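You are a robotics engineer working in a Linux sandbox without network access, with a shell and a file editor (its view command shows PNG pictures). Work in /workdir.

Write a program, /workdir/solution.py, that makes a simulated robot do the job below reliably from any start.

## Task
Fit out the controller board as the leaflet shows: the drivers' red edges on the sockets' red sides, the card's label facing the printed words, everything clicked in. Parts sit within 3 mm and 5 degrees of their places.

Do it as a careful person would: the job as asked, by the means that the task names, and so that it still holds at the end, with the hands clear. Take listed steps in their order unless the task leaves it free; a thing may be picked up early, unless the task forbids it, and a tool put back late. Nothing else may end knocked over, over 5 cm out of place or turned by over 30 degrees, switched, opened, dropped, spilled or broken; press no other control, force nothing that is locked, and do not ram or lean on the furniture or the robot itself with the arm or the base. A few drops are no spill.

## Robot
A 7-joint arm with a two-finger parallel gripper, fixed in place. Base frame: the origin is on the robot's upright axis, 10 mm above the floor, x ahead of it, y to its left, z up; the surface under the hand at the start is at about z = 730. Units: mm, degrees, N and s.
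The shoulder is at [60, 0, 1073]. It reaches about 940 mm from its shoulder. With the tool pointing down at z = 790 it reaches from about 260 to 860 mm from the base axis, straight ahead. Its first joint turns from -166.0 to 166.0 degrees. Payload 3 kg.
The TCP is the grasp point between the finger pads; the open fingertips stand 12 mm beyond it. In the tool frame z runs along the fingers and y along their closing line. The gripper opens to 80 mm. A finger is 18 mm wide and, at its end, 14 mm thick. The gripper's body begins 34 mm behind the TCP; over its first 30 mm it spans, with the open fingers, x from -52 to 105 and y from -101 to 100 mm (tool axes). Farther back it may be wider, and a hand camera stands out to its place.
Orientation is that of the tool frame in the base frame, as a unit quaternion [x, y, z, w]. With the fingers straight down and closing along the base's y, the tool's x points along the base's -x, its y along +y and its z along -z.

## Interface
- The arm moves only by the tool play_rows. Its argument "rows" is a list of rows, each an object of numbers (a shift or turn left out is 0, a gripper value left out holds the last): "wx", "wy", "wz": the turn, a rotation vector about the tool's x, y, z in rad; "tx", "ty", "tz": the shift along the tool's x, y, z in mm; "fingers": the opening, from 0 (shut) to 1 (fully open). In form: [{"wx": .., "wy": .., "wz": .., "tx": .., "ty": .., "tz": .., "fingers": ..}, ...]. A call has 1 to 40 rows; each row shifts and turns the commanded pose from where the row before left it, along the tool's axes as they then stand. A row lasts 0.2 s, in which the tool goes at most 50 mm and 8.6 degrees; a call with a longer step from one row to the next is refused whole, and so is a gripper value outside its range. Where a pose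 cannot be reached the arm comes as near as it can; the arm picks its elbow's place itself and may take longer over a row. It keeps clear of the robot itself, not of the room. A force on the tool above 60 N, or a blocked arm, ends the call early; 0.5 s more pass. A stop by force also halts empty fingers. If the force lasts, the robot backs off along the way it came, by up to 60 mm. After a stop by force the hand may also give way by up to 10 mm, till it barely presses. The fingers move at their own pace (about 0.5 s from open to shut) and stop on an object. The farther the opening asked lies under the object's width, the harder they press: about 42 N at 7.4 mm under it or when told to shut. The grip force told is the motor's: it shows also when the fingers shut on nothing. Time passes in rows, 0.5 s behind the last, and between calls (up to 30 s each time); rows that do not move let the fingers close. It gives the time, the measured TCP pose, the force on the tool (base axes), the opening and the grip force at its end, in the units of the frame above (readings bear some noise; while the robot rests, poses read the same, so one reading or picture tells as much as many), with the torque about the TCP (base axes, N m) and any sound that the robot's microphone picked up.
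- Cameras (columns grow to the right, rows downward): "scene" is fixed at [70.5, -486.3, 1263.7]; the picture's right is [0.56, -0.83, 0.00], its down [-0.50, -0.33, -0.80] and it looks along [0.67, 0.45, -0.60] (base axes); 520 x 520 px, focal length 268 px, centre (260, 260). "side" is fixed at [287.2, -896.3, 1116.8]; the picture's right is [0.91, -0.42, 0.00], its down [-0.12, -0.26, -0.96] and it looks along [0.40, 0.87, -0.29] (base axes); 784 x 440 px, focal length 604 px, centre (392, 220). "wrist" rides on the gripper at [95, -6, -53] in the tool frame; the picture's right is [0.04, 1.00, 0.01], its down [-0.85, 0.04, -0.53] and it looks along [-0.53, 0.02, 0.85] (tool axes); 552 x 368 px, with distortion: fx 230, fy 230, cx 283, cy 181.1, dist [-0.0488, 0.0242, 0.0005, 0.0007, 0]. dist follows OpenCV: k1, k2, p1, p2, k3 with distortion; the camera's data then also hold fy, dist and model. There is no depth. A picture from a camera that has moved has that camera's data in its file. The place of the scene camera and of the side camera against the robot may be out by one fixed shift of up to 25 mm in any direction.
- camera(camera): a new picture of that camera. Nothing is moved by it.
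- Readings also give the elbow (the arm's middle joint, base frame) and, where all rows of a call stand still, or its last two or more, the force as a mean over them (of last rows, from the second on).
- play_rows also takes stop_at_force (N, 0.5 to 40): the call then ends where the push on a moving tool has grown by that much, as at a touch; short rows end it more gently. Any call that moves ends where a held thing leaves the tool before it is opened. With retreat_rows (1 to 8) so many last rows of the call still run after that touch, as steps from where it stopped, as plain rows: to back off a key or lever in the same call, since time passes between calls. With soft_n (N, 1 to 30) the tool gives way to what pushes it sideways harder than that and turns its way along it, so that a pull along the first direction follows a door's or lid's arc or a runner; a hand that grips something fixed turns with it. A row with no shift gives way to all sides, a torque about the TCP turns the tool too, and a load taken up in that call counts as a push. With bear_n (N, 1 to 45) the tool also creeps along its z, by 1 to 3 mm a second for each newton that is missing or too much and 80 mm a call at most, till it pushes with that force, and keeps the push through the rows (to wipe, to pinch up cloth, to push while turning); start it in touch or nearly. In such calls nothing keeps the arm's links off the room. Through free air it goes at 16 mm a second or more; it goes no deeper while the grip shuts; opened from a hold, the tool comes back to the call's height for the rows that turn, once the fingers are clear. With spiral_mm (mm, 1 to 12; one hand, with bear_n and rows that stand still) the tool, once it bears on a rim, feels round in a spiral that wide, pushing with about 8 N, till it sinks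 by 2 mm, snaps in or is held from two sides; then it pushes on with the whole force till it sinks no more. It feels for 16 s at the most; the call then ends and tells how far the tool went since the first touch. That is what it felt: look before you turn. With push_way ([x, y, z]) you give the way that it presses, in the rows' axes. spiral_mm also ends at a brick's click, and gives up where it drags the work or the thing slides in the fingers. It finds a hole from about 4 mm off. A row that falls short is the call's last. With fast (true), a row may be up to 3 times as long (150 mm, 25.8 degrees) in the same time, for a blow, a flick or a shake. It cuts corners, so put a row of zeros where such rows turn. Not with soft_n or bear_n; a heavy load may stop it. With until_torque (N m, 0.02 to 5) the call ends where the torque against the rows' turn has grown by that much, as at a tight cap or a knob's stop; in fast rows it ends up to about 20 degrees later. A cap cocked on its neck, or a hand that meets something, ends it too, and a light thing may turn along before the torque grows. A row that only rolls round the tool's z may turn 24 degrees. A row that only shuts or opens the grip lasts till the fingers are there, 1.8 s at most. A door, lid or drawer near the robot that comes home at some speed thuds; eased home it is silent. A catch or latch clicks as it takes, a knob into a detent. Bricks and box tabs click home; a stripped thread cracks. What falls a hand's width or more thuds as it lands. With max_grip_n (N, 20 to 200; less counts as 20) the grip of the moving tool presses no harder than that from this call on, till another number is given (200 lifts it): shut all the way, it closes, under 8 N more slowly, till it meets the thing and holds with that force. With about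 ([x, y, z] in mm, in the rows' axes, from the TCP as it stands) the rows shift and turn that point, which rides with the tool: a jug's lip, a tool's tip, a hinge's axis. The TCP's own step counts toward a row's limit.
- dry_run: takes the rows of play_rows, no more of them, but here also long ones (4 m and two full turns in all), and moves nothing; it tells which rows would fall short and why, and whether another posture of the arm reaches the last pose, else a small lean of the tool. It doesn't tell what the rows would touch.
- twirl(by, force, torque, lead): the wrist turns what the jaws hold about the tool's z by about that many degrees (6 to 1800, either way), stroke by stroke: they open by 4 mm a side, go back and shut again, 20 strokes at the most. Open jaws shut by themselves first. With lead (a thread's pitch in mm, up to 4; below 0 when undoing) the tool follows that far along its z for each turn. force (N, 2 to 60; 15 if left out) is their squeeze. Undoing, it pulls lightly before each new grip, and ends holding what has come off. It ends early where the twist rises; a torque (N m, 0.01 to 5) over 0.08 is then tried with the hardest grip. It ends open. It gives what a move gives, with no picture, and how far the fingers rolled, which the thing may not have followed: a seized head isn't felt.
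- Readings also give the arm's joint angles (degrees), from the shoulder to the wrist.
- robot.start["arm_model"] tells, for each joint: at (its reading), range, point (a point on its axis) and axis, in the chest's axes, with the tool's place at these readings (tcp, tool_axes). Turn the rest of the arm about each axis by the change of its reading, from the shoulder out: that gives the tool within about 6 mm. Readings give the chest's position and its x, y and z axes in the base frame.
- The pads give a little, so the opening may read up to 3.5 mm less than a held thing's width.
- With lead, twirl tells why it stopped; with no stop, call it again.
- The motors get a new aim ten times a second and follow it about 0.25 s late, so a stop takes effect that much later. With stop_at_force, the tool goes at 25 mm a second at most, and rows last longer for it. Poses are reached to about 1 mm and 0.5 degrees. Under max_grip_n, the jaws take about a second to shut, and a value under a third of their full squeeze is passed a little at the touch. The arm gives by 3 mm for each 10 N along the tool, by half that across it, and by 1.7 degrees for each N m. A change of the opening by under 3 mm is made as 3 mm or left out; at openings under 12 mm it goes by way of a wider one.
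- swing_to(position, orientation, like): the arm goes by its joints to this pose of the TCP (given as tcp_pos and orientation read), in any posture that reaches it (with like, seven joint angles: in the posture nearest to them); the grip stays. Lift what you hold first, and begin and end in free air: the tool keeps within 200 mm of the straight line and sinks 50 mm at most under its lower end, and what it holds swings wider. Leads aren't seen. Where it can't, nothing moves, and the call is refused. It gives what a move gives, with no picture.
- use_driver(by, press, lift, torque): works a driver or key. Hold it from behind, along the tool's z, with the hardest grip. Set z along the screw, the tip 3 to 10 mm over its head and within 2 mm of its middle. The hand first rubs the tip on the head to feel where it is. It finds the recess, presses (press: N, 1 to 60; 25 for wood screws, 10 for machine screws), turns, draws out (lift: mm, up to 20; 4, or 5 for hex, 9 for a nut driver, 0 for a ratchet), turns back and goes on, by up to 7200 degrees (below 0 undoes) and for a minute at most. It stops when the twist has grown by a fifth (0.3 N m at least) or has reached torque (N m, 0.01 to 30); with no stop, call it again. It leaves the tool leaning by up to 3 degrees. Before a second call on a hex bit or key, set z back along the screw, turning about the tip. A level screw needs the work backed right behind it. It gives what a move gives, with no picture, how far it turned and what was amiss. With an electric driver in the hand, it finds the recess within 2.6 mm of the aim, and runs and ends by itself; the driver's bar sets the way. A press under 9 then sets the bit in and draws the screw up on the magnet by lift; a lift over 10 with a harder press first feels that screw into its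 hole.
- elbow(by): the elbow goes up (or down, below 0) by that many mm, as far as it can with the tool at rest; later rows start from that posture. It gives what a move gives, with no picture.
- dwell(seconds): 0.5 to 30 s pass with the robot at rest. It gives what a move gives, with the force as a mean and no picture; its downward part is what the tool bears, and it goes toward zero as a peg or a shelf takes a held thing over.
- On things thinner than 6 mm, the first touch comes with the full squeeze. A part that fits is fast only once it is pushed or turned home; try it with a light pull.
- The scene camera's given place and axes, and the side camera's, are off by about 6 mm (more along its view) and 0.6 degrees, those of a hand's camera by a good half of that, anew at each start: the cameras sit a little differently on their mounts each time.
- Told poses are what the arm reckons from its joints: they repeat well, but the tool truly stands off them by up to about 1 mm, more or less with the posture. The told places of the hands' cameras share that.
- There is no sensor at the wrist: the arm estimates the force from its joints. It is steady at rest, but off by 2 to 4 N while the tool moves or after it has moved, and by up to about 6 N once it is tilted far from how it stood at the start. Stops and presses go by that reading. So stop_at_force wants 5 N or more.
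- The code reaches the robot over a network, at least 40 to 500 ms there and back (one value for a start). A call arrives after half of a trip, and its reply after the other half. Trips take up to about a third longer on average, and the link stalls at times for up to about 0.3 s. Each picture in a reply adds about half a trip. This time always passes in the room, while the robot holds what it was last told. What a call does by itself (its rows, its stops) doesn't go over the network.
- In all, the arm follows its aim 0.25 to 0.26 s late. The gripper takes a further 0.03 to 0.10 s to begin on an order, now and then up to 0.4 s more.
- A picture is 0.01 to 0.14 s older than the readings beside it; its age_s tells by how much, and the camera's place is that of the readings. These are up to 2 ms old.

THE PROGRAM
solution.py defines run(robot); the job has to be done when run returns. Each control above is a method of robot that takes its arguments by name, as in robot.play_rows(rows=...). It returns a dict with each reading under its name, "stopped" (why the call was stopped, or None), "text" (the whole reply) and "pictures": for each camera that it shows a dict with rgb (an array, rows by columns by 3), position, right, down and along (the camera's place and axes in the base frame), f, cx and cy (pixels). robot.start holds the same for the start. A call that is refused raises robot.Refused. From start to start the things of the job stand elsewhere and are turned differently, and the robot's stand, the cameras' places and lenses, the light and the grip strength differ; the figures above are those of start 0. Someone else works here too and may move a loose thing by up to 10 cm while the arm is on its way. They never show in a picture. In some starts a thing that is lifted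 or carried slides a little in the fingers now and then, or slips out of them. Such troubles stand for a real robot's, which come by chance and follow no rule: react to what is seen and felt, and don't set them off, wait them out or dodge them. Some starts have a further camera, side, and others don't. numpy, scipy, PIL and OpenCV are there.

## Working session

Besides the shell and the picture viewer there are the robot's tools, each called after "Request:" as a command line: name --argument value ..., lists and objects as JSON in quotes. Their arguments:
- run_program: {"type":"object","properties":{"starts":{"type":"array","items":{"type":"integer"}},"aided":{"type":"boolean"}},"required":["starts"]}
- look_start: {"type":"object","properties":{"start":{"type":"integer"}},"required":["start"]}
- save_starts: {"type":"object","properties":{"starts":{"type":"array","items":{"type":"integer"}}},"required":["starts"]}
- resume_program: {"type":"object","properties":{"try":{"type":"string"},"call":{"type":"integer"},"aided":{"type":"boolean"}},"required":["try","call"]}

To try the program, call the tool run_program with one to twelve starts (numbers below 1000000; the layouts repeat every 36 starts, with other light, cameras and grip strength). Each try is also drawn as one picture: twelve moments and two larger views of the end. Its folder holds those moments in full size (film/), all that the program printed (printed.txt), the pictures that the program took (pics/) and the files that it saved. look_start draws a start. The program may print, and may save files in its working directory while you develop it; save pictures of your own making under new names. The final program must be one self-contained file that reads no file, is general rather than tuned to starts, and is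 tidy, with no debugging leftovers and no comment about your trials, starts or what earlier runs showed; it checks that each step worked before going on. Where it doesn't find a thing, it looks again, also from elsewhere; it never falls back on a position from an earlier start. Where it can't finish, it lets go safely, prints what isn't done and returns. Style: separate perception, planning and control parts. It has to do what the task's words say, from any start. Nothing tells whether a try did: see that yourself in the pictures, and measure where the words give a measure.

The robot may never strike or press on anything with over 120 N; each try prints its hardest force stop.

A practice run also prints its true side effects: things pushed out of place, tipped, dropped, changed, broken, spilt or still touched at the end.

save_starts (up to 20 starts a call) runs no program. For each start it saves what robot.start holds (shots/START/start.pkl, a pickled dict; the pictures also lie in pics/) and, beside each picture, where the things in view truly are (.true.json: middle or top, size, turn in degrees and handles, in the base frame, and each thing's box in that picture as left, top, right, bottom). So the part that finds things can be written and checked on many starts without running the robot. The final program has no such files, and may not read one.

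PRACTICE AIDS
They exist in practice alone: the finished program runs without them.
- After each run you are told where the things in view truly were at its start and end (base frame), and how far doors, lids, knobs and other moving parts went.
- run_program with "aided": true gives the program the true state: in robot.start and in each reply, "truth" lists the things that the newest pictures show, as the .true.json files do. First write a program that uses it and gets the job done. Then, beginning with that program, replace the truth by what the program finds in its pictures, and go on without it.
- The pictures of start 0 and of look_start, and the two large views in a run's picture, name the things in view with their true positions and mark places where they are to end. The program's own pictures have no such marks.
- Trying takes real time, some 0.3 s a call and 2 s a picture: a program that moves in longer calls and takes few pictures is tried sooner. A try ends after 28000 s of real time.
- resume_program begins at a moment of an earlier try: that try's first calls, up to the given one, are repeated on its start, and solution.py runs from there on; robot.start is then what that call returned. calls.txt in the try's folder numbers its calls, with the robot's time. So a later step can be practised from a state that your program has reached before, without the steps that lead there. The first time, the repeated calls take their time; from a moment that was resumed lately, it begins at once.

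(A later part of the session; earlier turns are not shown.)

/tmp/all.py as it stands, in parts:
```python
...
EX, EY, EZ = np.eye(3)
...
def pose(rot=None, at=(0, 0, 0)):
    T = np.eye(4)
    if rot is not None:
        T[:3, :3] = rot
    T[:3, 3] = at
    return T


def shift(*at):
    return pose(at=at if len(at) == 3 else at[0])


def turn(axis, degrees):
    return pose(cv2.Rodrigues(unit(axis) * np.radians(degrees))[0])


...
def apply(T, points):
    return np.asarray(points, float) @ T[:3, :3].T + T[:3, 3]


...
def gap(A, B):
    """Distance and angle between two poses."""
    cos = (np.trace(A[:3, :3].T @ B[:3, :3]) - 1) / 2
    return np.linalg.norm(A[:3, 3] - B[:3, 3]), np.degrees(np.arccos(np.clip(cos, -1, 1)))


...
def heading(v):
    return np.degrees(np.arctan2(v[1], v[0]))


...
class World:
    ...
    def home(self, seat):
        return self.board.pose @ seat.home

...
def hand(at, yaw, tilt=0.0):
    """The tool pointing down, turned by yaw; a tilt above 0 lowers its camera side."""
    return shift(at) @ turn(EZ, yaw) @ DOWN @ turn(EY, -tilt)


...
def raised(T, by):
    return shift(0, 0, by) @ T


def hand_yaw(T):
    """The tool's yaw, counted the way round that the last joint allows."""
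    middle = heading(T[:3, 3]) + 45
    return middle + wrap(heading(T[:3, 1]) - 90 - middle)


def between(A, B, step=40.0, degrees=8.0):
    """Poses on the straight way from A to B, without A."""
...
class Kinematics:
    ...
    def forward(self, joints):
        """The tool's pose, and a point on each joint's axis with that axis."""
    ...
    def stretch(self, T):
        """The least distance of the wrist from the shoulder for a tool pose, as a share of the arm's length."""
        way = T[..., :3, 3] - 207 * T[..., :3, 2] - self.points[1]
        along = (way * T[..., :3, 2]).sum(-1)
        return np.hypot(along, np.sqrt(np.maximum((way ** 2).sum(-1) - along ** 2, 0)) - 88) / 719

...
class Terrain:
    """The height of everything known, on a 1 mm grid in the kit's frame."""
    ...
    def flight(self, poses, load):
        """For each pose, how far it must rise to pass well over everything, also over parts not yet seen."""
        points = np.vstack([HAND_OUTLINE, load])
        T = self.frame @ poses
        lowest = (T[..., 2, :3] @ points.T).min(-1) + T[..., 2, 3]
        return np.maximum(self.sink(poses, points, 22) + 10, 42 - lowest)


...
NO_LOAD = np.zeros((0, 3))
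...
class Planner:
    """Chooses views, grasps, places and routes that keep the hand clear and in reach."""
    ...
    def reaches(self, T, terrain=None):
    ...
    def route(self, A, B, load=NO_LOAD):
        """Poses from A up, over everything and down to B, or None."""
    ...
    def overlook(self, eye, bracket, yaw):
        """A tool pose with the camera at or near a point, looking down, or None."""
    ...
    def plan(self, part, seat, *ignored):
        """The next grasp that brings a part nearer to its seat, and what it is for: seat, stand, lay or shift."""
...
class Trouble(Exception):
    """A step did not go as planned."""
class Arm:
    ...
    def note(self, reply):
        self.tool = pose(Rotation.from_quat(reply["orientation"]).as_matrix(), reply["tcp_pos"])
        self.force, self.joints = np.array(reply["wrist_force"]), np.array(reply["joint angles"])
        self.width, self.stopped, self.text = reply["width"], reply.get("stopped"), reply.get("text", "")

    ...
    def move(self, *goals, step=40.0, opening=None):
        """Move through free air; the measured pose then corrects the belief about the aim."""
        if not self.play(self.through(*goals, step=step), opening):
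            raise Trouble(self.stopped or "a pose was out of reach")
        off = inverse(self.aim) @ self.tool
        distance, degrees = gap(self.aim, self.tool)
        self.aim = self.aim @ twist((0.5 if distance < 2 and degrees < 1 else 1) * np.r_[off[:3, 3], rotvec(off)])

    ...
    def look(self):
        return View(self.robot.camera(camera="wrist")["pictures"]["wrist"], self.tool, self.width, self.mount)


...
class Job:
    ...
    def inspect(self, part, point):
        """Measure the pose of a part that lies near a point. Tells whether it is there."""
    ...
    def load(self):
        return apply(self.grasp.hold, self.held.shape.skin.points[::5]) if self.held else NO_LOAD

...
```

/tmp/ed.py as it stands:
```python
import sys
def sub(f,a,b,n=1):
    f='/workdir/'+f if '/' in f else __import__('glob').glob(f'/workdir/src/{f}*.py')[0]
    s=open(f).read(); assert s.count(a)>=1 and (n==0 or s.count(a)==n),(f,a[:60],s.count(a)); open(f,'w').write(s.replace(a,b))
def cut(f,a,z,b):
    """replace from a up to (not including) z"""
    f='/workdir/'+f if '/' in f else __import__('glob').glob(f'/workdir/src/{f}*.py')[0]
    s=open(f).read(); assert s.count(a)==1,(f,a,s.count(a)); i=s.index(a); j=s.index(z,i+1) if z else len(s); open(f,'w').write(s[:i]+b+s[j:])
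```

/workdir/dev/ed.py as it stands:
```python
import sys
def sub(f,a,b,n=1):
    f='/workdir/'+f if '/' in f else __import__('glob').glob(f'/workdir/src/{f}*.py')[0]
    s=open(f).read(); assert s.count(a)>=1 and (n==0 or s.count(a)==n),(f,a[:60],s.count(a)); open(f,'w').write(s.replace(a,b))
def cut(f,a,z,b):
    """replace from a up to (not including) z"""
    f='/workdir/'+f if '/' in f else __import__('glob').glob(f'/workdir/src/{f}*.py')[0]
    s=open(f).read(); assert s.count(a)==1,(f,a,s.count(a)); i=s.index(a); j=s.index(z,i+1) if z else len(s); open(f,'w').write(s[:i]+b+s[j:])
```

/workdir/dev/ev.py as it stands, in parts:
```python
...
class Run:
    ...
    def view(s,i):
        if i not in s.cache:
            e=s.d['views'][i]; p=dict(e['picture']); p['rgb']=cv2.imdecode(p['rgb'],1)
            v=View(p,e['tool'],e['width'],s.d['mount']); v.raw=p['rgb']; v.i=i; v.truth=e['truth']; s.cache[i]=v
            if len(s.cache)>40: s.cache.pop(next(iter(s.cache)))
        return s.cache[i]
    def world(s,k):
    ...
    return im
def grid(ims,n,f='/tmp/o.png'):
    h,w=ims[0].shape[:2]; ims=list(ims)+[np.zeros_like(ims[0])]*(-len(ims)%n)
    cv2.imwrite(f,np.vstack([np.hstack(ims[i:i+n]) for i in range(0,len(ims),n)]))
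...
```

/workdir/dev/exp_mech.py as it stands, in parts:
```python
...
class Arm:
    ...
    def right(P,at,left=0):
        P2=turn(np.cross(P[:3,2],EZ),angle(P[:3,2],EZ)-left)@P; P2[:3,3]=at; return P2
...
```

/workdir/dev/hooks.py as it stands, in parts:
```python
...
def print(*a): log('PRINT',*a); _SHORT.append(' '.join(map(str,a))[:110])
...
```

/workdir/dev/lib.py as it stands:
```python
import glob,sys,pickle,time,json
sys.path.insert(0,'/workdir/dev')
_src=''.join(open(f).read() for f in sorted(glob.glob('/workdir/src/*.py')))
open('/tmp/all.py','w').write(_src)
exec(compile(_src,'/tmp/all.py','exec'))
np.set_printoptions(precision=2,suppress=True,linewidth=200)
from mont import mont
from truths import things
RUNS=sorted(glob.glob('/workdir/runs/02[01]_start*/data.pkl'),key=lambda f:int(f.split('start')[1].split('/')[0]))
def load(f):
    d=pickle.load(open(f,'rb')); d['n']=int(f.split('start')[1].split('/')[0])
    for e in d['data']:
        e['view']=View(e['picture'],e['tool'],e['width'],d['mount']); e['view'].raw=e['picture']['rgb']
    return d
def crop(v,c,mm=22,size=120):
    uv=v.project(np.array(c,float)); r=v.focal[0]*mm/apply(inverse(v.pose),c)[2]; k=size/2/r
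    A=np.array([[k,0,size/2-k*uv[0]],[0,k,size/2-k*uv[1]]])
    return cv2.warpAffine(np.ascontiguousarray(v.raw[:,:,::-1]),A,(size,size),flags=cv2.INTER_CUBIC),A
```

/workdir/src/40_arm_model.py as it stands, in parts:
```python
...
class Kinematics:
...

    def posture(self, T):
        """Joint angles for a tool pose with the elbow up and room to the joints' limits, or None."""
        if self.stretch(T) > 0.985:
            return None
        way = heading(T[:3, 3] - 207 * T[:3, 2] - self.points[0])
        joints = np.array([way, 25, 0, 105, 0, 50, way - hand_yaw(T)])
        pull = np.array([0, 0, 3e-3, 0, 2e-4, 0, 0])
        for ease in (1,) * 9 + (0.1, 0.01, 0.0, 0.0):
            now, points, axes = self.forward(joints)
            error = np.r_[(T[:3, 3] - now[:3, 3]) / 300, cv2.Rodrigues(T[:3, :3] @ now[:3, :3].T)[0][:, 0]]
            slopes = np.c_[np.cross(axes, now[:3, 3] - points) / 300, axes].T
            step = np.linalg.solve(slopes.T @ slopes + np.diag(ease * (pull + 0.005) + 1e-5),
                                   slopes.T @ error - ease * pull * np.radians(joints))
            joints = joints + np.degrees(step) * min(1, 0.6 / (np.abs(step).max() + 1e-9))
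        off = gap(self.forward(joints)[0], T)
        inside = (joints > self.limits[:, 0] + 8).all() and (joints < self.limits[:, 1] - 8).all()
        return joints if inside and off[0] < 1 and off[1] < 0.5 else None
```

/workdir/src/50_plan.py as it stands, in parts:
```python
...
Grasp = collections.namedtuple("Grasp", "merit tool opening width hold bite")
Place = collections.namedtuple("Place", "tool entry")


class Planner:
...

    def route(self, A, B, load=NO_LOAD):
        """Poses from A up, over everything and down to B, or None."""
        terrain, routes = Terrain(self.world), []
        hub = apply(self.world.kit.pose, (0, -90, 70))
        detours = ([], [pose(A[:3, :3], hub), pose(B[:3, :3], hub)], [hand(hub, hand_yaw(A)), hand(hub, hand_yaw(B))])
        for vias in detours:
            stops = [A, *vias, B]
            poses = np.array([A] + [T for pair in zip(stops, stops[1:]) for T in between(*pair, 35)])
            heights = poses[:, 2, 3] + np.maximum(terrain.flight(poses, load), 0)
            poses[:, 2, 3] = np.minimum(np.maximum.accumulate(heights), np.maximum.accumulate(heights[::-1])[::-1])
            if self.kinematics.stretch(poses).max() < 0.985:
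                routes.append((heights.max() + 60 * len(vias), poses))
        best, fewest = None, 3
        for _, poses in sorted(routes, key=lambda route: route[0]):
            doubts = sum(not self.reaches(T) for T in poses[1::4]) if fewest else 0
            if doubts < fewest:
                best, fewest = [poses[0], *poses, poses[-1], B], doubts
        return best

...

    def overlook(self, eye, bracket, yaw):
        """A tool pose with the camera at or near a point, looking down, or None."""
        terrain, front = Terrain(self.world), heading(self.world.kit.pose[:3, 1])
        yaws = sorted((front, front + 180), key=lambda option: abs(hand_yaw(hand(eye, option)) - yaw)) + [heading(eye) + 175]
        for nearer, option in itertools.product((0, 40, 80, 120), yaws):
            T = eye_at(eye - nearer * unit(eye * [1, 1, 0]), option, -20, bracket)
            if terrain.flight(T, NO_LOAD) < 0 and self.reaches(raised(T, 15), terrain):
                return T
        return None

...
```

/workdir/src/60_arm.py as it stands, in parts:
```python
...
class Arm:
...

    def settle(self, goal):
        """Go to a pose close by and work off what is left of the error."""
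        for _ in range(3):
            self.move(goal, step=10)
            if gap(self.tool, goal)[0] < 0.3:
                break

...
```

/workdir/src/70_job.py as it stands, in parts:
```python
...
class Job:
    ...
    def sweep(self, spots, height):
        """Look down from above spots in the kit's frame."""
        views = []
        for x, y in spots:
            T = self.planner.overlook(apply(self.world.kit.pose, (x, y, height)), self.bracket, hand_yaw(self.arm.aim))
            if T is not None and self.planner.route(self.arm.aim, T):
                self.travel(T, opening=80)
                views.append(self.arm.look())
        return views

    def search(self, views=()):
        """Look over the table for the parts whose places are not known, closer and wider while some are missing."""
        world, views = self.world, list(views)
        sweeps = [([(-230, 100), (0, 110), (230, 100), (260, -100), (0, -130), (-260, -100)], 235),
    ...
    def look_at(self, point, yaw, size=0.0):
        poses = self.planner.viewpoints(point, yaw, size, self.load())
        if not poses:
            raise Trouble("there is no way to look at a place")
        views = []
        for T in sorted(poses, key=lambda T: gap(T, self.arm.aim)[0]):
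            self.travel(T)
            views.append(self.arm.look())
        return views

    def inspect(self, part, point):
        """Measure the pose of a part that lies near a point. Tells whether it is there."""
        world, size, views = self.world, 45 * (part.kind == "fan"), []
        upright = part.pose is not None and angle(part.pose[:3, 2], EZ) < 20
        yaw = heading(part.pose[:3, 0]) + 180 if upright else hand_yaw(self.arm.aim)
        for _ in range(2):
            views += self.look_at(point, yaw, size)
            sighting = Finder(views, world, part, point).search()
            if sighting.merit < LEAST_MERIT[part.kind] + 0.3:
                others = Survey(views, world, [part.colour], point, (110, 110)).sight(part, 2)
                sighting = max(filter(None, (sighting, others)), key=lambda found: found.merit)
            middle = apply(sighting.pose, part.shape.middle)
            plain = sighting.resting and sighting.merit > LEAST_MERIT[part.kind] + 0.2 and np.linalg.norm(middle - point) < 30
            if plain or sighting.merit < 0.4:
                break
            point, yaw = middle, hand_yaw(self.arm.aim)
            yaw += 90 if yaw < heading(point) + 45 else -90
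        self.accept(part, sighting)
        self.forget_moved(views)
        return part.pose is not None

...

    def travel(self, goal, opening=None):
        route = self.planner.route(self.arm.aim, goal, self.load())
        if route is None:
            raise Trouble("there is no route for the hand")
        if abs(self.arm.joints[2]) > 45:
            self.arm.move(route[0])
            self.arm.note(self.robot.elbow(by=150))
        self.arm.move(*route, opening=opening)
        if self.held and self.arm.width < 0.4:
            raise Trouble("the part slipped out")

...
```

Request:
run_program --starts '[4]'

```text
start 4: the program ran to its end; ended at 54 s after 21 calls; force stops 0; side effects: none; picture: runs/024_start4/film.png
truly, at the start (base frame, mm): stepper driver middle [366.0, 499.0, 758.0], turned -1.0 degrees; stepper driver middle [338.0, 697.0, 754.0], turned 178.0 degrees; stepper driver middle [370.0, 410.0, 750.0], turned -129.0 degrees; stepper driver middle [444.0, 517.0, 758.0], turned -25.0 degrees; stepper driver middle [616.0, 498.0, 758.0], turned -78.0 degrees; red fuse middle [663.0, 278.0, 754.0], turned -22.0 degrees; yellow fuse middle [563.0, 270.0, 754.0], turned 99.0 degrees; memory card middle [646.0, 214.0, 767.0], turned 131.0 degrees; two-way terminal plug middle [714.0, 286.0, 758.0], turned -165.0 degrees; four-way terminal plug middle [742.0, 350.0, 758.0], turned 64.0 degrees; fan bracket middle [447.0, 625.0, 768.0], turned -47.0 degrees; controller board middle [519.0, 431.0, 774.0], turned -47.0 degrees; controller kit board middle [536.0, 447.0, 752.0], turned -47.0 degrees
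truly, at the end (base frame, mm): stepper driver middle [366.0, 499.0, 758.0], turned -1.0 degrees; stepper driver middle [338.0, 697.0, 754.0], turned 178.0 degrees; stepper driver middle [370.0, 410.0, 750.0], turned -129.0 degrees; stepper driver middle [444.0, 517.0, 758.0], turned -25.0 degrees; stepper driver middle [616.0, 498.0, 758.0], turned -78.0 degrees; red fuse middle [663.0, 278.0, 754.0], turned -22.0 degrees; yellow fuse middle [563.0, 270.0, 754.0], turned 99.0 degrees; memory card middle [646.0, 214.0, 767.0], turned 131.0 degrees; two-way terminal plug middle [714.0, 286.0, 758.0], turned -165.0 degrees; four-way terminal plug middle [742.0, 350.0, 758.0], turned 64.0 degrees; fan bracket middle [447.0, 625.0, 768.0], turned -47.0 degrees; controller board middle [519.0, 431.0, 774.0], turned -47.0 degrees; controller kit board middle [536.0, 447.0, 752.0], turned -47.0 degrees
.5 0.1
tilt -56 [ 65.  30. -50. 142. -43.  46. -35.] pref [ 15.  20.  -3. 139. -63.  63. -23.] gap 0.2 0.2
tilt 33 [  -1.   13.  -13.  143.   54.   46. -147.] pref [ -16.   13.    2.  144.   50.   43. -145.] gap 0.4 0.1
tilt 0 [  18.   10.  -21.  152.   11.   20. -101.] pref [ -6.   9.   0. 152.   0.  19. -94.] gap 0.5 0.1
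tilt 0 [  18.   10.  -21.  152.   11.   20. -101.] pref [ -6.   9.   0. 152.   0.  19. -94.] gap 0.5 0.2
tilt -56 [ 62.  29. -48. 141. -46.  48. -33.] pref [ 15.  20.  -3. 139. -63.  63. -23.] gap 0.5 0.3
tilt 33 [  -3.   13.  -11.  143.   53.   46. -147.] pref [ -16.   13.    2.  144.   50.   43. -145.] gap 0.4 0.2
tilt 0 [  16.   10.  -20.  152.    9.   20. -100.] pref [ -5.   9.  -0. 152.  -0.  19. -93.] gap 0.2 0.1
tilt 0 [  16.   10.  -20.  152.    9.   20. -100.] pref [ -5.   9.  -0. 152.  -0.  19. -93.] gap 0.1 0.1
tilt -56 [ 58.  27. -44. 141. -48.  50. -32.] pref [ 15.  20.  -3. 139. -63.  63. -23.] gap 0.4 0.1
tilt 33 [  -5.   13.   -9.  143.   53.   45. -147.] pref [ -16.   13.    2.  144.   50.   43. -145.] gap 0.2 0.1
tilt 0 [  14.    9.  -18.  152.    9.   19. -100.] pref [ -5.   9.   0. 152.   0.  19. -94.] gap 0.1 0.1
swing t=28.3 [ -5.   9.  -0. 152.   1.  19. -94.] pref [ -5.   9.  -0. 152.  -0.  19. -93.] gap 0.7 0.3
t: 28.3
tcp_pos: [479.6, -40.2, 829.5]
orientation: [-0.695, 0.719, 0.002, 0.001]
wrist_force: [1.2, 0.5, 0.8]
wrist_torque: [0.15, 0.05, -0.01]
width: 79.9
gripper_force: 0.1
joint angles: [-4.9, 8.9, -0.5, 152.0, 0.8, 19.2, -94.1]
elbow: [190.0, -12.0, 1372.1]
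chest position: [0.3, 0.1, 1072.9]
chest axes: [[1.0, 0.0, 0.0], [0.0, 1.0, 0.0], [0.0, 0.0, 1.0]]
still [ -5.   9.  -0. 152.   1.  19. -94.] pref [ -5.   9.  -0. 152.  -0.  19. -93.] gap 0.7 0.3
up [ -5.   8.  -1. 152.   1.  20. -94.] pref [ -5.   8.  -0. 152.  -0.  20. -93.] gap 0.2 0.3
swing t=32.9 [ 17.  20.  -4. 139. -63.  62. -23.] pref [ 15.  20.  -3. 139. -63.  63. -23.] gap 0.4 0.1
swing t=36.7 [ -18.   13.    4.  144.   50.   43. -145.] pref [ -16.   13.    2.  144.   50.   43. -145.] gap 0.7 0.2
swing t=37.7 [ -18.   13.    4.  144.   50.   43. -145.] pref [ -16.   13.    2.  144.   50.   43. -145.] gap 0.8 0.1
down [ -18.   18.    5.  142.   53.   40. -149.] pref [ -16.   18.    3.  142.   53.   41. -149.] gap 0.3 0.1
swing t=45.6 [  9.  12.  -3. 133.   1.  35. 106.] pref [  7.  12.  -0. 133.  -0.  35. 107.] gap 0.5 0.2
swing t=53.4 [   5.   12.    2.  133.   -0.   35. -183.] pref [   7.   12.   -0.  133.   -0.   35. -183.] gap 0.2 0.3
```

```bash
cd /workdir/dev && cat > t_ik.py <<'EOF'
from ev import *
r=Run('023_start4'); kin=Kinematics(r.d['start'])
def follow(q,poses,w=np.ones(7),k=0,rest=None):
    out=[]
    for T in poses:
        for _ in range(3):
            now,points,axes=kin.forward(q)
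            e=np.r_[(T[:3,3]-now[:3,3])/300,cv2.Rodrigues(T[:3,:3]@now[:3,:3].T)[0][:,0]]
            J=np.c_[np.cross(axes,now[:3,3]-points)/300,axes].T
            q=q+np.degrees(w*(J.T@np.linalg.solve((J*w)@J.T+1e-3*np.eye(6),e)))
        out.append(q)
    return np.array(out)
np.set_printoptions(precision=0)
spot=np.array([480,-40,830.]); q=np.array([18,10,-21,152,11,20,-101.]); A=hand(spot,88,0)
for t in (-56,33,0,-56,33,0):
    B=hand(spot,88,t); q=follow(q,between(A,B))[-1]; A=B; print(t,q)
EOF
./py t_ik.py; grep -n "out of reach" ../runs/023_start4/log.txt | head -8; W=200 ./lg 023_start4 | grep -n -m1 -B14 "PRINT"; W=200 ./lg 023_start6 | grep -n -m1 -B14 "PRINT"; sed -n 60,64p ../runs/023_start4/calls.txt | cut -c1-300
```

```text
-56 [ 58.  27. -44. 141. -48.  49. -32.]
33 [  -4.   13.   -9.  143.   53.   45. -147.]
0 [  15.    9.  -19.  152.    9.   19. -100.]
-56 [ 53.  25. -39. 141. -51.  51. -30.]
33 [  -7.   13.   -7.  144.   52.   45. -147.]
0 [ 12.   9. -16. 152.   8.  19. -99.]
32:[66 149s]     elbow ['out of reach, approached as far as the arm can: row 1'] F [1.7, 1.6, 0.9] w 33.7 q3 40.2
33:[69 158s]     play_rows ['out of reach, approached as far as the arm can: row 4 (row 4: joint 5, 6 at its end (1 is at the shoulder); short by 22.'] F [0.6, 0.6, 0.0] w 33.7 q3 16.6
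34:[69 158s] PRINT driver 1: a pose was out of reach; trying again.
35:[70 159s]     play_rows ['out of reach, approached as far as the arm can: row 2 (row 2: joint 5, 6 at its end (1 is at the shoulder); short by 11.'] F [0.9, 0.2, -0.4] w 33.7 q3 17.5
36:[73 163s]     play_rows ['out of reach, approached as far as the arm can: row 4 (row 4: joint 5, 6 at its end (1 is at the shoulder); short by 22.'] F [-0.3, 2.0, 0.3] w 33.7 q3 16.6
37:[73 163s] PRINT driver 1: a pose was out of reach; trying again.
38:[74 164s]     play_rows ['out of reach, approached as far as the arm can: row 2 (row 2: joint 5, 6 at its end (1 is at the shoulder); short by 11.'] F [1.1, 0.6, 2.4] w 33.7 q3 16.9
39:[77 169s]     play_rows ['out of reach, approached as far as the arm can: row 4 (row 4: joint 5, 6 at its end (1 is at the shoulder); short by 22.'] F [0.5, 0.1, 0.7] w 33.7 q3 16.3
20-[30 80s] search driver ev 16 v [13, 14] at [ -86.4 -123.1 -1.3] tilt 104 m 1.52 c 0.53 p 0.67 e 0.55 rest T [ 0.5 -1.8 -0. ] tilt 104
21-[30 80s] plan driver ev 17 lay tilt -0 yaw 231 m 1.00 bite 1.15 w 19.5 open 32.6 0.3s
22-[36 94s] creep 0.6 xy [-0. 0.] tilt -0 F [-0.2 -0.6 0.6]
23-[37 95s] grip 18.7
24-[40 98s] hold driver ev 18 v [15] d [-1. -0.2 0.4] rot -0.3 c 0.52 e 0.67 [0. 0. 0.] T [ 0.4 -1.4 -0.3] tilt 104
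25-[43 111s] creep 0.2 xy [-0.7 0.4] tilt 0 F [-0.2 1.3 3. ]
26-[49 118s] search driver ev 19 v [16, 17] at [ -4.3 -200.5 -1.4] tilt 104 m 1.71 c 0.68 p 0.77 e 0.55 rest T [-0.3 -0.7 -0.1] tilt 104
27-[49 118s] plan driver ev 20 stand tilt -56 yaw 134 m 0.52 bite 0.62 w 19.5 open 32.6 0.4s
28-[55 132s] creep -0.3 xy [-0.3 -0.1] tilt -56 F [ 0.4 0.3 -0.4]
29-[56 134s] grip 18.7
30-[59 137s] hold driver ev 21 v [18] d [ 0.3 -0. 0.2] rot -2.3 c 0.68 e 0.66 [ 1. -1. -5.] T [-0.9 -0.8 -0.5] tilt 104
31-[62 144s] creep 0.2 xy [-0.3 0.6] tilt 32 F [-0.1 0. 3.2]
32-[66 149s] elbow ['out of reach, approached as far as the arm can: row 1'] F [1.7, 1.6, 0.9] w 33.7 q3 40.2
33-[69 158s] play_rows ['out of reach, approached as far as the arm can: row 4 (row 4: joint 5, 6 at its end (1 is at the shoulder); short by 22.'] F [0.6, 0.6, 0.0] w 33.7 q3 16.6
34:[69 158s] PRINT driver 1: a pose was out of reach; trying again.
16-[30 74s] search driver ev 12 v [13, 14] at [-156.7 -118.3 -1.7] tilt 104 m 1.70 c 0.58 p 0.70 e 0.67 rest T [ 0.2 -0.1 1.6] tilt 104
17-[30 74s] plan driver ev 13 lay tilt -0 yaw 260 m 1.00 bite 1.18 w 19.9 open 33.0 0.7s
18-[36 89s] creep 0.5 xy [ 0.2 -0.2] tilt -0 F [-0.2 1.8 0.9]
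19-[37 90s] grip 19.2
20-[40 94s] elbow ['out of reach, approached as far as the arm can: row 1'] F [0.1, 0.5, -0.5] w 19.2 q3 13.1
21-[42 95s] hold driver ev 14 v [15] d [-0.1 -0. 0.2] rot -0.2 c 0.51 e 0.69 [1. 0. 0.] T [ 0.2 -0.3 0.9] tilt 104
22-[46 109s] creep 0.5 xy [0.2 0.4] tilt -0 F [-0.5 1.7 0.1]
23-[52 116s] search driver ev 15 v [16, 17] at [ -84.3 -160.4 -1.8] tilt 104 m 1.87 c 0.70 p 0.79 e 0.68 rest T [-0.7 -0.3 1.5] tilt 104
24-[52 116s] plan driver ev 16 stand tilt -56 yaw 140 m 0.53 bite 0.64 w 19.9 open 33.0 0.3s
25-[58 129s] creep -0.6 xy [ 0.6 -0.1] tilt -56 F [-2.9 -0.1 2.2]
26-[59 130s] grip 19.2
27-[62 133s] hold driver ev 17 v [18] d [-0.8 0.3 0. ] rot -0.9 c 0.66 e 0.73 [ 0. -1. -5.] T [-0.8 0.5 0.5] tilt 104
28-[65 140s] creep 0.1 xy [-0. -0.3] tilt 33 F [ 2. 2.6 -0.8]
29-[70 151s] play_rows ['out of reach, approached as far as the arm can: row 3 (row 3: joint 5, 6 at its end (1 is at the shoulder); short by 10.'] F [-0.4, 1.3, 0.2] w 34.1 q3 15.9
30:[70 151s] PRINT driver 1: a pose was out of reach; trying again.
60 141.4 s play_rows
61 142.8 s play_rows
62 144.2 s play_rows
63 145.4 s play_rows
64 146.5 s play_rows
```

```bash
cd /workdir/dev && cat > t2.py <<'EOF'
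from ev import *
for n in (3,5,8):
    r=Run(f'023_start{n}'); last=None
    for i,v in enumerate(r.d['views']):
        t={x['name']:x for x in v['truth'] or []}
        if 'controller board' in t and 'controller kit board' in t:
            c,k=t['controller board'],t['controller kit board']
            rel=apply(turn(EZ,-k['yaw']),np.subtract(c['centre'],k['centre']))
            s=np.r_[k['centre'],k['yaw'],rel,c['yaw']-k['yaw']]
            if last is None: print(c,k)
            if last is None or np.abs(s-last).max()>1.2: print(n,i,s); last=s
r=Run('023_start3'); cv2.imwrite('/tmp/o.png',np.hstack([cv2.resize(r.view(i).raw[:,:,::-1],None,fx=1.6,fy=1.6,interpolation=cv2.INTER_CUBIC) for i in (2,5)]))
EOF
./py t2.py
```

```text
{'name': 'controller board', 'centre': [631.0, -261.0, 774.0], 'size': [186.0, 108.0, 44.0], 'yaw': -85.0, 'tilt': 0, 'foot_top_z': [752.0, 796.0]} {'name': 'controller kit board', 'centre': [654.0, -259.0, 752.0], 'size': [560.0, 205.0, 18.0], 'yaw': -85.0, 'tilt': 0, 'foot_top_z': [743.0, 761.0]}
3 0 [ 654.   -259.    752.    -85.     -0.01  -23.09   22.      0.  ]
3 65 [ 655.   -260.    752.    -85.      0.16  -21.09   22.      0.  ]
3 82 [ 657.   -262.    752.    -85.      0.07  -22.09   22.      0.  ]
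3 266 [ 661.   -265.    752.    -85.      1.07  -22.18   22.      0.  ]
3 272 [ 660.   -265.    752.    -85.    -92.83  -16.97   51.     30.  ]
3 273 [ 660.   -265.    752.    -85.    -43.93 -100.55   51.     30.  ]
3 274 [ 660.   -266.    752.    -85.     -1.01  -23.     24.      1.  ]
3 280 [ 659.   -266.    752.    -85.    -44.84  -99.47   53.     31.  ]
3 281 [ 659.   -266.    752.    -85.    -93.83  -16.89   53.     31.  ]
3 282 [ 661.   -267.    752.    -84.     -0.42  -23.08   22.      0.  ]
3 288 [ 660.   -267.    752.    -84.    -48.66  -99.46   51.     30.  ]
3 289 [ 660.   -267.    752.    -84.    -96.2   -16.03   50.     29.  ]
3 290 [ 661.   -267.    752.    -84.     -1.31  -21.98   24.      0.  ]
3 296 [ 661.   -267.    752.    -84.    -47.77 -100.56   51.     30.  ]
3 297 [ 661.   -267.    752.    -84.    -95.21  -16.14   50.     30.  ]
3 298 [ 661.   -268.    752.    -84.     -3.29  -21.77   24.      0.  ]
3 304 [ 660.   -267.    752.    -84.    -95.21  -16.14   50.     29.  ]
3 305 [ 660.   -267.    752.    -84.    -48.66  -99.46   50.     30.  ]
3 306 [ 660.   -268.    752.    -84.     -2.3   -21.88   24.      0.  ]
3 312 [ 660.   -268.    752.    -84.    -48.56  -98.46   53.     29.  ]
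3 313 [ 660.   -268.    752.    -84.    -95.1   -15.14   52.     29.  ]
3 314 [ 659.   -268.    752.    -85.     -2.91  -21.83   24.      1.  ]
3 320 [ 657.   -268.    752.    -85.    -45.57  -96.39   55.     30.  ]
3 321 [ 657.   -268.    752.    -85.    -94.56  -13.81   55.     30.  ]
3 322 [ 661.   -269.    752.    -85.     -2.    -22.91   24.      1.  ]
3 328 [ 661.   -269.    752.    -85.    -47.92 -100.21   51.     30.  ]
3 329 [ 661.   -269.    752.    -85.    -96.9   -17.62   51.     30.  ]
3 330 [ 662.   -270.    752.    -85.     -1.92  -21.92   24.      1.  ]
3 336 [ 662.   -270.    752.    -85.    -96.99  -18.62   55.     30.  ]
3 337 [ 662.   -270.    752.    -85.    -49.09 -102.11   53.     31.  ]
3 338 [ 664.   -271.    752.    -84.     -5.6   -24.55   26.     -1.  ]
3 344 [ 664.  -271.   752.   -84.   -99.5  -18.7   53.    30. ]
3 345 [ 664.   -271.    752.    -84.    -52.06 -103.12   53.     30.  ]
3 346 [ 665.   -272.    752.    -84.     -6.59  -24.44   26.      0.  ]
3 352 [ 665.   -272.    752.    -84.    -99.71  -20.69   53.     29.  ]
3 353 [ 665.   -272.    752.    -84.    -53.06 -103.02   53.     30.  ]
3 354 [ 667.   -273.    752.    -84.     -7.9   -27.32   26.      0.  ]
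3 360 [ 667.   -273.    752.    -84.   -100.91  -22.58   51.     29.  ]
3 361 [ 667.   -273.    752.    -84.    -54.37 -105.9    50.     29.  ]
3 362 [ 668.   -274.    752.    -84.    -10.31  -31.09   26.      0.  ]
3 382 [ 660.   -267.    752.    -85.     -0.92  -22.     22.      0.  ]
3 407 [ 663.   -267.    752.    -84.      0.79  -21.2    22.      0.  ]
3 413 [ 666.   -269.    752.    -84.     -0.31  -22.09   22.      0.  ]
{'name': 'controller board', 'centre': [566.0, -356.0, 764.0], 'size': [185.0, 107.0, 43.0], 'yaw': -92.0, 'tilt': 0, 'foot_top_z': [742.0, 785.0]} {'name': 'controller kit board', 'centre': [588.0, -357.0, 742.0], 'size': [555.0, 204.0, 18.0], 'yaw': -92.0, 'tilt': 0, 'foot_top_z': [733.0, 751.0]}
5 0 [ 588.   -357.    742.    -92.     -0.23  -22.02   22.      0.  ]
{'name': 'controller board', 'centre': [556.0, -230.0, 770.0], 'size': [191.0, 111.0, 45.0], 'yaw': -95.0, 'tilt': 0, 'foot_top_z': [748.0, 793.0]} {'name': 'controller kit board', 'centre': [579.0, -232.0, 748.0], 'size': [573.0, 210.0, 18.0], 'yaw': -95.0, 'tilt': 0, 'foot_top_z': [739.0, 757.0]}
8 0 [ 579.   -232.    748.    -95.      0.01  -23.09   22.      0.  ]
8 41 [ 580.   -234.    748.    -95.      0.01  -23.09   22.     -1.  ]
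8 119 [ 581.   -236.    748.    -95.      0.01  -23.09   22.      0.  ]
```

View /tmp/o.png

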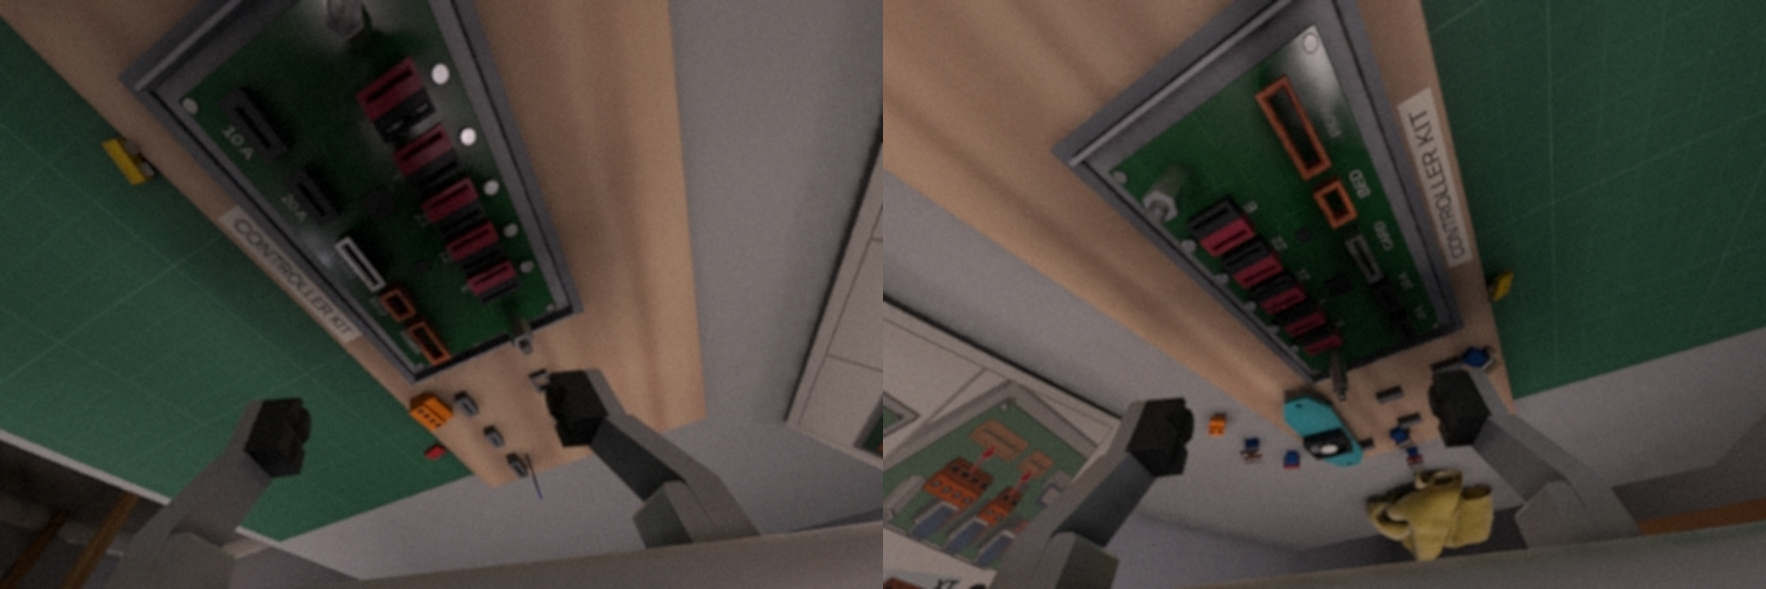

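```bash
cd /workdir/dev && cat > e1.py <<'EOF'
from ed import *
cut('40','    def posture(self, T):',None,'''    def shortfall(self, joints, T):
        """What is missing to a tool pose, and how each joint moves the tool; 300 mm count as one radian."""
        now, points, axes = self.forward(joints)
        error = np.r_[(T[:3, 3] - now[:3, 3]) / 300, cv2.Rodrigues(T[:3, :3] @ now[:3, :3].T)[0][:, 0]]
        return error, np.c_[np.cross(axes, now[:3, 3] - points) / 300, axes].T

    def checked(self, joints, T, room):
        inside = (joints > self.limits[:, 0] + room).all() and (joints < self.limits[:, 1] - room).all()
        return joints if inside and np.less(gap(self.forward(joints)[0], T), (1.5, 0.5)).all() else None

    def posture(self, T):
        """Joint angles for a tool pose with the elbow up and room to the joints' limits, or None."""
        if self.stretch(T) > 0.985:
            return None
        way = heading(T[:3, 3] - 207 * T[:3, 2] - self.points[0])
        joints = np.array([way, 25, 0, 105, 0, 50, way - hand_yaw(T)])
        pull = np.array([0, 0, 3e-3, 0, 2e-4, 0, 0])
        for ease in (1,) * 9 + (0.1, 0.01, 0.0, 0.0):
            error, slopes = self.shortfall(joints, T)
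            step = np.linalg.solve(slopes.T @ slopes + np.diag(ease * (pull + 0.005) + 1e-5),
                                   slopes.T @ error - ease * pull * np.radians(joints))
            joints = joints + np.degrees(step) * min(1, 0.6 / (np.abs(step).max() + 1e-9))
        return self.checked(joints, T, 8)

    def follow(self, joints, T):
        """The joint angles that a row to a pose close by leads to, or None if it would fall short."""
        for _ in range(4):
            error, slopes = self.shortfall(joints, T)
            joints = joints + np.degrees(slopes.T @ np.linalg.solve(slopes @ slopes.T + 5e-4 * np.eye(6), error))
        return self.checked(joints, T, 2.5)
''')
cut('50','    def route(self, A, B, load=NO_LOAD):','    def overlook(self','''    def route(self, joints, A, B, load=NO_LOAD):
        """The legs of a way from A up, over everything and down to B, or None."""
        terrain, routes = Terrain(self.world), []
        hub = apply(self.world.kit.pose, (0, -90, 70))
        detours = ([], [pose(A[:3, :3], hub), pose(B[:3, :3], hub)], [hand(hub, hand_yaw(A)), hand(hub, hand_yaw(B))])
        for vias in detours:
            stops = [A, *vias, B]
            poses = np.array([A] + [T for pair in zip(stops, stops[1:]) for T in between(*pair, 35)])
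            heights = poses[:, 2, 3] + np.maximum(terrain.flight(poses, load), 0)
            poses[:, 2, 3] = np.minimum(np.maximum.accumulate(heights), np.maximum.accumulate(heights[::-1])[::-1])
            if self.kinematics.stretch(poses).max() < 0.995:
                routes.append((heights.max() + 60 * len(vias), [A, poses[0], *poses, poses[-1], B]))
        ways = (self.legs(joints, stops, terrain, load) for _, stops in sorted(routes, key=lambda route: route[0]))
        return next(filter(None, ways), None)

    def legs(self, joints, stops, terrain, load):
        """Cuts a way where the arm's posture has drifted and has room to be set right. None if the arm can't follow."""
        kinematics, legs, poses = self.kinematics, [], []
        for T in (T for pair in zip(stops, stops[1:]) for T in between(*pair)):
            joints = kinematics.follow(joints, T)
            if joints is None:
                return None
            poses.append(T)
            for lift in (0, 30, 80) if abs(joints[2]) > 38 or joints[5] < 10 or abs(joints[6] + 45) > 150 else ():
                drifted, fresh = kinematics.follow(joints, raised(T, lift)), kinematics.posture(raised(T, lift))
                if drifted is None or fresh is None or np.abs(fresh - drifted).max() < 18 or terrain.flight(T, load) > 1:
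                    break
                swung = np.array([kinematics.forward(q)[0] for q in np.linspace(drifted, fresh, 12)])
                if terrain.flight(swung, load).max() < 4:
                    legs.append(Leg([*poses, raised(T, lift)], fresh))
                    joints, poses = fresh, [T]
                    break
        return [*legs, Leg(poses, None)]

    def viewpoints(self, point, yaw, size=0.0, load=NO_LOAD):
        """Pairs of tool poses that show a point from aslant and outside the hand's shadow, those near a yaw first."""
        terrain, options = Terrain(self.world), []
        for change in range(-165, 181, 15):
            middle = hand(point + (55 + size) * EZ, yaw + change)
            poses = np.array([middle @ shift(size - 62, side, 0) for side in (-48, 48)])
            poses = raised(poses, max(terrain.flight(poses, load).max(), 0))
            strain = 1500 * max(self.kinematics.stretch(poses).max() - 0.96, 0)
            options.append((poses[0, 2, 3] + 0.35 * abs(change) + strain, poses))
        for _, poses in sorted(options, key=lambda option: option[0]):
            if all(self.reaches(T, terrain) and self.reaches(raised(T, 25)) for T in poses):
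                yield list(poses)

''')
sub('50','Place = collections.namedtuple("Place", "tool entry")\n','Place = collections.namedtuple("Place", "tool entry")\nLeg = collections.namedtuple("Leg", "poses posture")\n')
sub('60','''    def settle(self, goal):''','''    def take_posture(self, joints):
        """Bring the arm into another posture for the pose that the tool has."""
        with contextlib.suppress(self.robot.Refused):
            self.note(self.robot.swing_to(position=self.aim[:3, 3].tolist(), like=joints.tolist(),
                                          orientation=Rotation.from_matrix(self.aim[:3, :3]).as_quat().tolist()))
            if self.stopped:
                self.aim = self.tool
                raise Trouble(self.stopped)

    def settle(self, goal):''')
cut('70','    def travel(self, goal','        if self.held and self.arm.width < 0.4:','''    def route(self, goal):
        return self.planner.route(self.arm.joints, self.arm.aim, goal, self.load())

    def travel(self, goal, opening=None):
        legs = self.route(goal)
        if legs is None:
            raise Trouble("there is no route for the hand")
        for leg in legs:
            self.arm.move(*leg.poses, opening=opening)
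            if leg.posture is not None:
                self.arm.take_posture(leg.posture)
''')
sub('70','self.planner.route(self.arm.aim, T)','self.route(T)')
cut('70','        poses = self.planner.viewpoints(point','    def inspect(','''        views = []
        for poses in itertools.islice(self.planner.viewpoints(point, yaw, size, self.load()), 8):
            for T in sorted(poses, key=lambda T: gap(T, self.arm.aim)[0]):
                if self.route(T):
                    self.travel(T)
                    views.append(self.arm.look())
            if len(views) > 1:
                return views
        raise Trouble("there is no way to look at a place")

''')
EOF
python e1.py && cat > t_route.py <<'EOF'
from ev import *
np.set_printoptions(precision=0)
for n in sys.argv[1:]:
    r=Run(f'023_start{n}'); kin=Kinematics(r.d['start'])
    k=[i for i,e in enumerate(r.events) if e['what']=='plan'][0]; w=r.world(k); P=Planner(kin,w)
    A=r.d['views'][12]['tool']; q=kin.posture(A); st=collections.Counter(); t0=time.time()
    def go(B,name):
        global A,q
        legs=P.route(q,A,B); st['n']+=1
        if legs is None: print('  NONE',name,q,'->',kin.posture(B)); st['none']+=1; return
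        for l in legs:
            for T in [U for p in zip([A,*l.poses],l.poses) for U in between(*p)]:
                q2=kin.follow(q,T)
                if q2 is None: print('  lost',name,q); q2=kin.posture(T)
                q=q2; st['q6min']=min(st['q6min'] or 99,int(q[5])); st['q5max']=max(st['q5max'],int(abs(q[4])))
            A=l.poses[-1]
            if l.posture is not None:
                dev=max(gap(kin.forward(x)[0],A)[0] for x in np.linspace(q,l.posture,9)); st['sw']+=1; st['dev']=max(st['dev'],int(dev)); q=l.posture
    spot,yaw=P.bench[0]
    for part,seat in zip(w.parts,w.seats):
        if part.pose is None: continue
        v=next(P.viewpoints(part.middle,hand_yaw(A)),None)
        if v is None: print('  no view',part.kind); continue
        for T in v: go(T,'view '+part.kind)
        g,why=P.plan(part,seat)
        if g is None: print('  no plan',part.kind,np.hypot(*part.middle[:2])); continue
        go(raised(g.tool,27),'pick')
        for tilt in (0,-56,33,0):
            go(hand(spot+40*EZ,yaw,tilt),f'bench {tilt}')
            if tilt!=-56:
                for T in next(P.viewpoints(spot+5*EZ,hand_yaw(A))): go(T,'benchview')
        for T in next(P.viewpoints(w.home(seat)[:3,3],yaw+180*np.random.randint(2))): go(T,'seatview')
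    print(n,dict(st),'bench r',int(np.hypot(*spot[:2])),'%.0fs'%(time.time()-t0))
EOF
(./py t_route.py 1 4 6 7 > /tmp/a.txt &  ./py t_route.py 2 3 5 8 > /tmp/b.txt; wait); cat /tmp/a.txt /tmp/b.txt
```

```text
  NONE pick [-47.  61.  -0.  64.   0.  56. 104.] -> [-29.  53.  -8.  87. -68.  41. -59.]
1 {'n': 165, 'q6min': 9, 'q5max': 79, 'sw': 6, 'dev': 32, 'none': 1} bench r 484 40s
4 {'n': 165, 'q6min': 12, 'q5max': 61, 'sw': 3, 'dev': 28} bench r 474 40s
6 {'n': 165, 'q6min': 14, 'q5max': 73, 'sw': 26, 'dev': 33} bench r 491 39s
7 {'n': 165, 'q6min': 8, 'q5max': 72, 'sw': 28, 'dev': 32} bench r 486 39s
2 {'n': 165, 'q6min': 5, 'q5max': 110, 'sw': 11, 'dev': 45} bench r 487 39s
3 {'n': 165, 'q6min': 4, 'q5max': 106, 'sw': 2, 'dev': 22} bench r 491 39s
5 {'n': 165, 'q6min': 1, 'q5max': 113, 'sw': 36, 'dev': 32} bench r 480 39s
8 {'n': 165, 'q6min': 4, 'q5max': 103, 'sw': 7, 'dev': 23} bench r 487 39s
```

```bash
cd /workdir/dev && python - <<'EOF'
from ed import *
sub('50','''            strain = 1500 * max(self.kinematics.stretch(poses).max() - 0.96, 0)
''','''            stretch = self.kinematics.stretch(poses)
            strain = 1500 * max(stretch.max() - 0.96, 0) + 500 * max(0.47 - stretch.min(), 0)
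''')
sub('dev/t_route.py',"st['none']+=1; return","st['none']+=1; pickle.dump((n,q,A,B),open('/tmp/none.pkl','wb')); return")
EOF
./py t_route.py 1 5; cat > t2.py <<'EOF'
from ev import *
n,q,A,B=pickle.load(open('/tmp/none.pkl','rb'))
r=Run(f'023_start{n}'); kin=Kinematics(r.d['start'])
k=[i for i,e in enumerate(r.events) if e['what']=='plan'][0]; w=r.world(k); P=Planner(kin,w); terrain=Terrain(w)
print(A,B,hand_yaw(A),hand_yaw(B),kin.stretch(A),kin.stretch(B),kin.stretch(hand((470,0,800),0)))
hub = apply(w.kit.pose, (0, -90, 70))
for vias in ([], [pose(A[:3, :3], hub), pose(B[:3, :3], hub)], [hand(hub, hand_yaw(A)), hand(hub, hand_yaw(B))]):
    stops=[A,*vias,B]; poses = np.array([A] + [T for pair in zip(stops, stops[1:]) for T in between(*pair, 35)])
    heights = poses[:, 2, 3] + np.maximum(terrain.flight(poses, NO_LOAD), 0); print(heights.round())
    poses[:, 2, 3] = np.minimum(np.maximum.accumulate(heights), np.maximum.accumulate(heights[::-1])[::-1]); print(kin.stretch(poses).max())
    j=q; st=[A,poses[0],*poses,poses[-1],B]
    for i,T in enumerate(U for p in zip(st,st[1:]) for U in between(*p)):
        j2=kin.follow(j,T)
        if j2 is None: print('fail',i,j); break
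        j=j2
EOF
./py t2.py
```

```text
  NONE pick [-46.  61.  -2.  64.   2.  56. 103.] -> [-29.  53.  -8.  87. -68.  41. -59.]
1 {'n': 165, 'q6min': 11, 'q5max': 79, 'sw': 8, 'dev': 35, 'none': 1} bench r 484 38s
5 {'n': 165, 'q6min': 5, 'q5max': 112, 'sw': 8, 'dev': 8} bench r 480 39s
[[   0.88    0.48    0.    578.14]
 [   0.48   -0.88   -0.   -566.96]
 [  -0.     -0.     -1.    802.6 ]
 [   0.      0.      0.      1.  ]] [[  -0.12   -0.98   -0.14  611.05]
 [  -0.66    0.18   -0.73 -487.03]
 [   0.74    0.     -0.67  788.83]
 [   0.      0.      0.      1.  ]] -151.35218770406672 79.38010862139589 0.9500194682020022 0.8415591562554292 0.45712702732236704
[803. 802. 802. 801. 801. 801. 801. 801. 801. 801. 802. 802. 802. 802. 802. 802. 802. 802. 802. 802. 802. 803. 803. 803. 803. 803. 802. 802. 802. 802. 802.]
1.0545058547403487
fail 11 [-53.14  73.38  13.46  39.06  -4.91  80.14  35.61]
[803. 804. 805. 807. 808. 810. 811. 813. 814. 816. 816. 816. 816. 816. 816. 816. 816. 816. 816. 816. 816. 816. 816. 816. 816. 816. 816. 816. 816. 816. 816. 816. 816. 816. 816. 816. 816. 816. 816.
 816. 812. 808. 804. 802. 802. 802. 802.]
0.9500194682020022
fail 8 [-34.77  35.61  -0.93 108.68   0.93  35.72 115.07]
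[803. 804. 805. 807. 808. 810. 811. 813. 814. 816. 816. 816. 816. 816. 816. 816. 816. 816. 816. 816. 816. 816. 816. 816. 816. 816. 816. 816. 816. 816. 816. 816. 816. 816. 816. 816. 816. 816. 816.
 812. 808. 804. 802. 803. 803. 802.]
0.9500194682020022
fail 8 [-34.77  35.61  -0.93 108.68   0.93  35.72 115.07]
```

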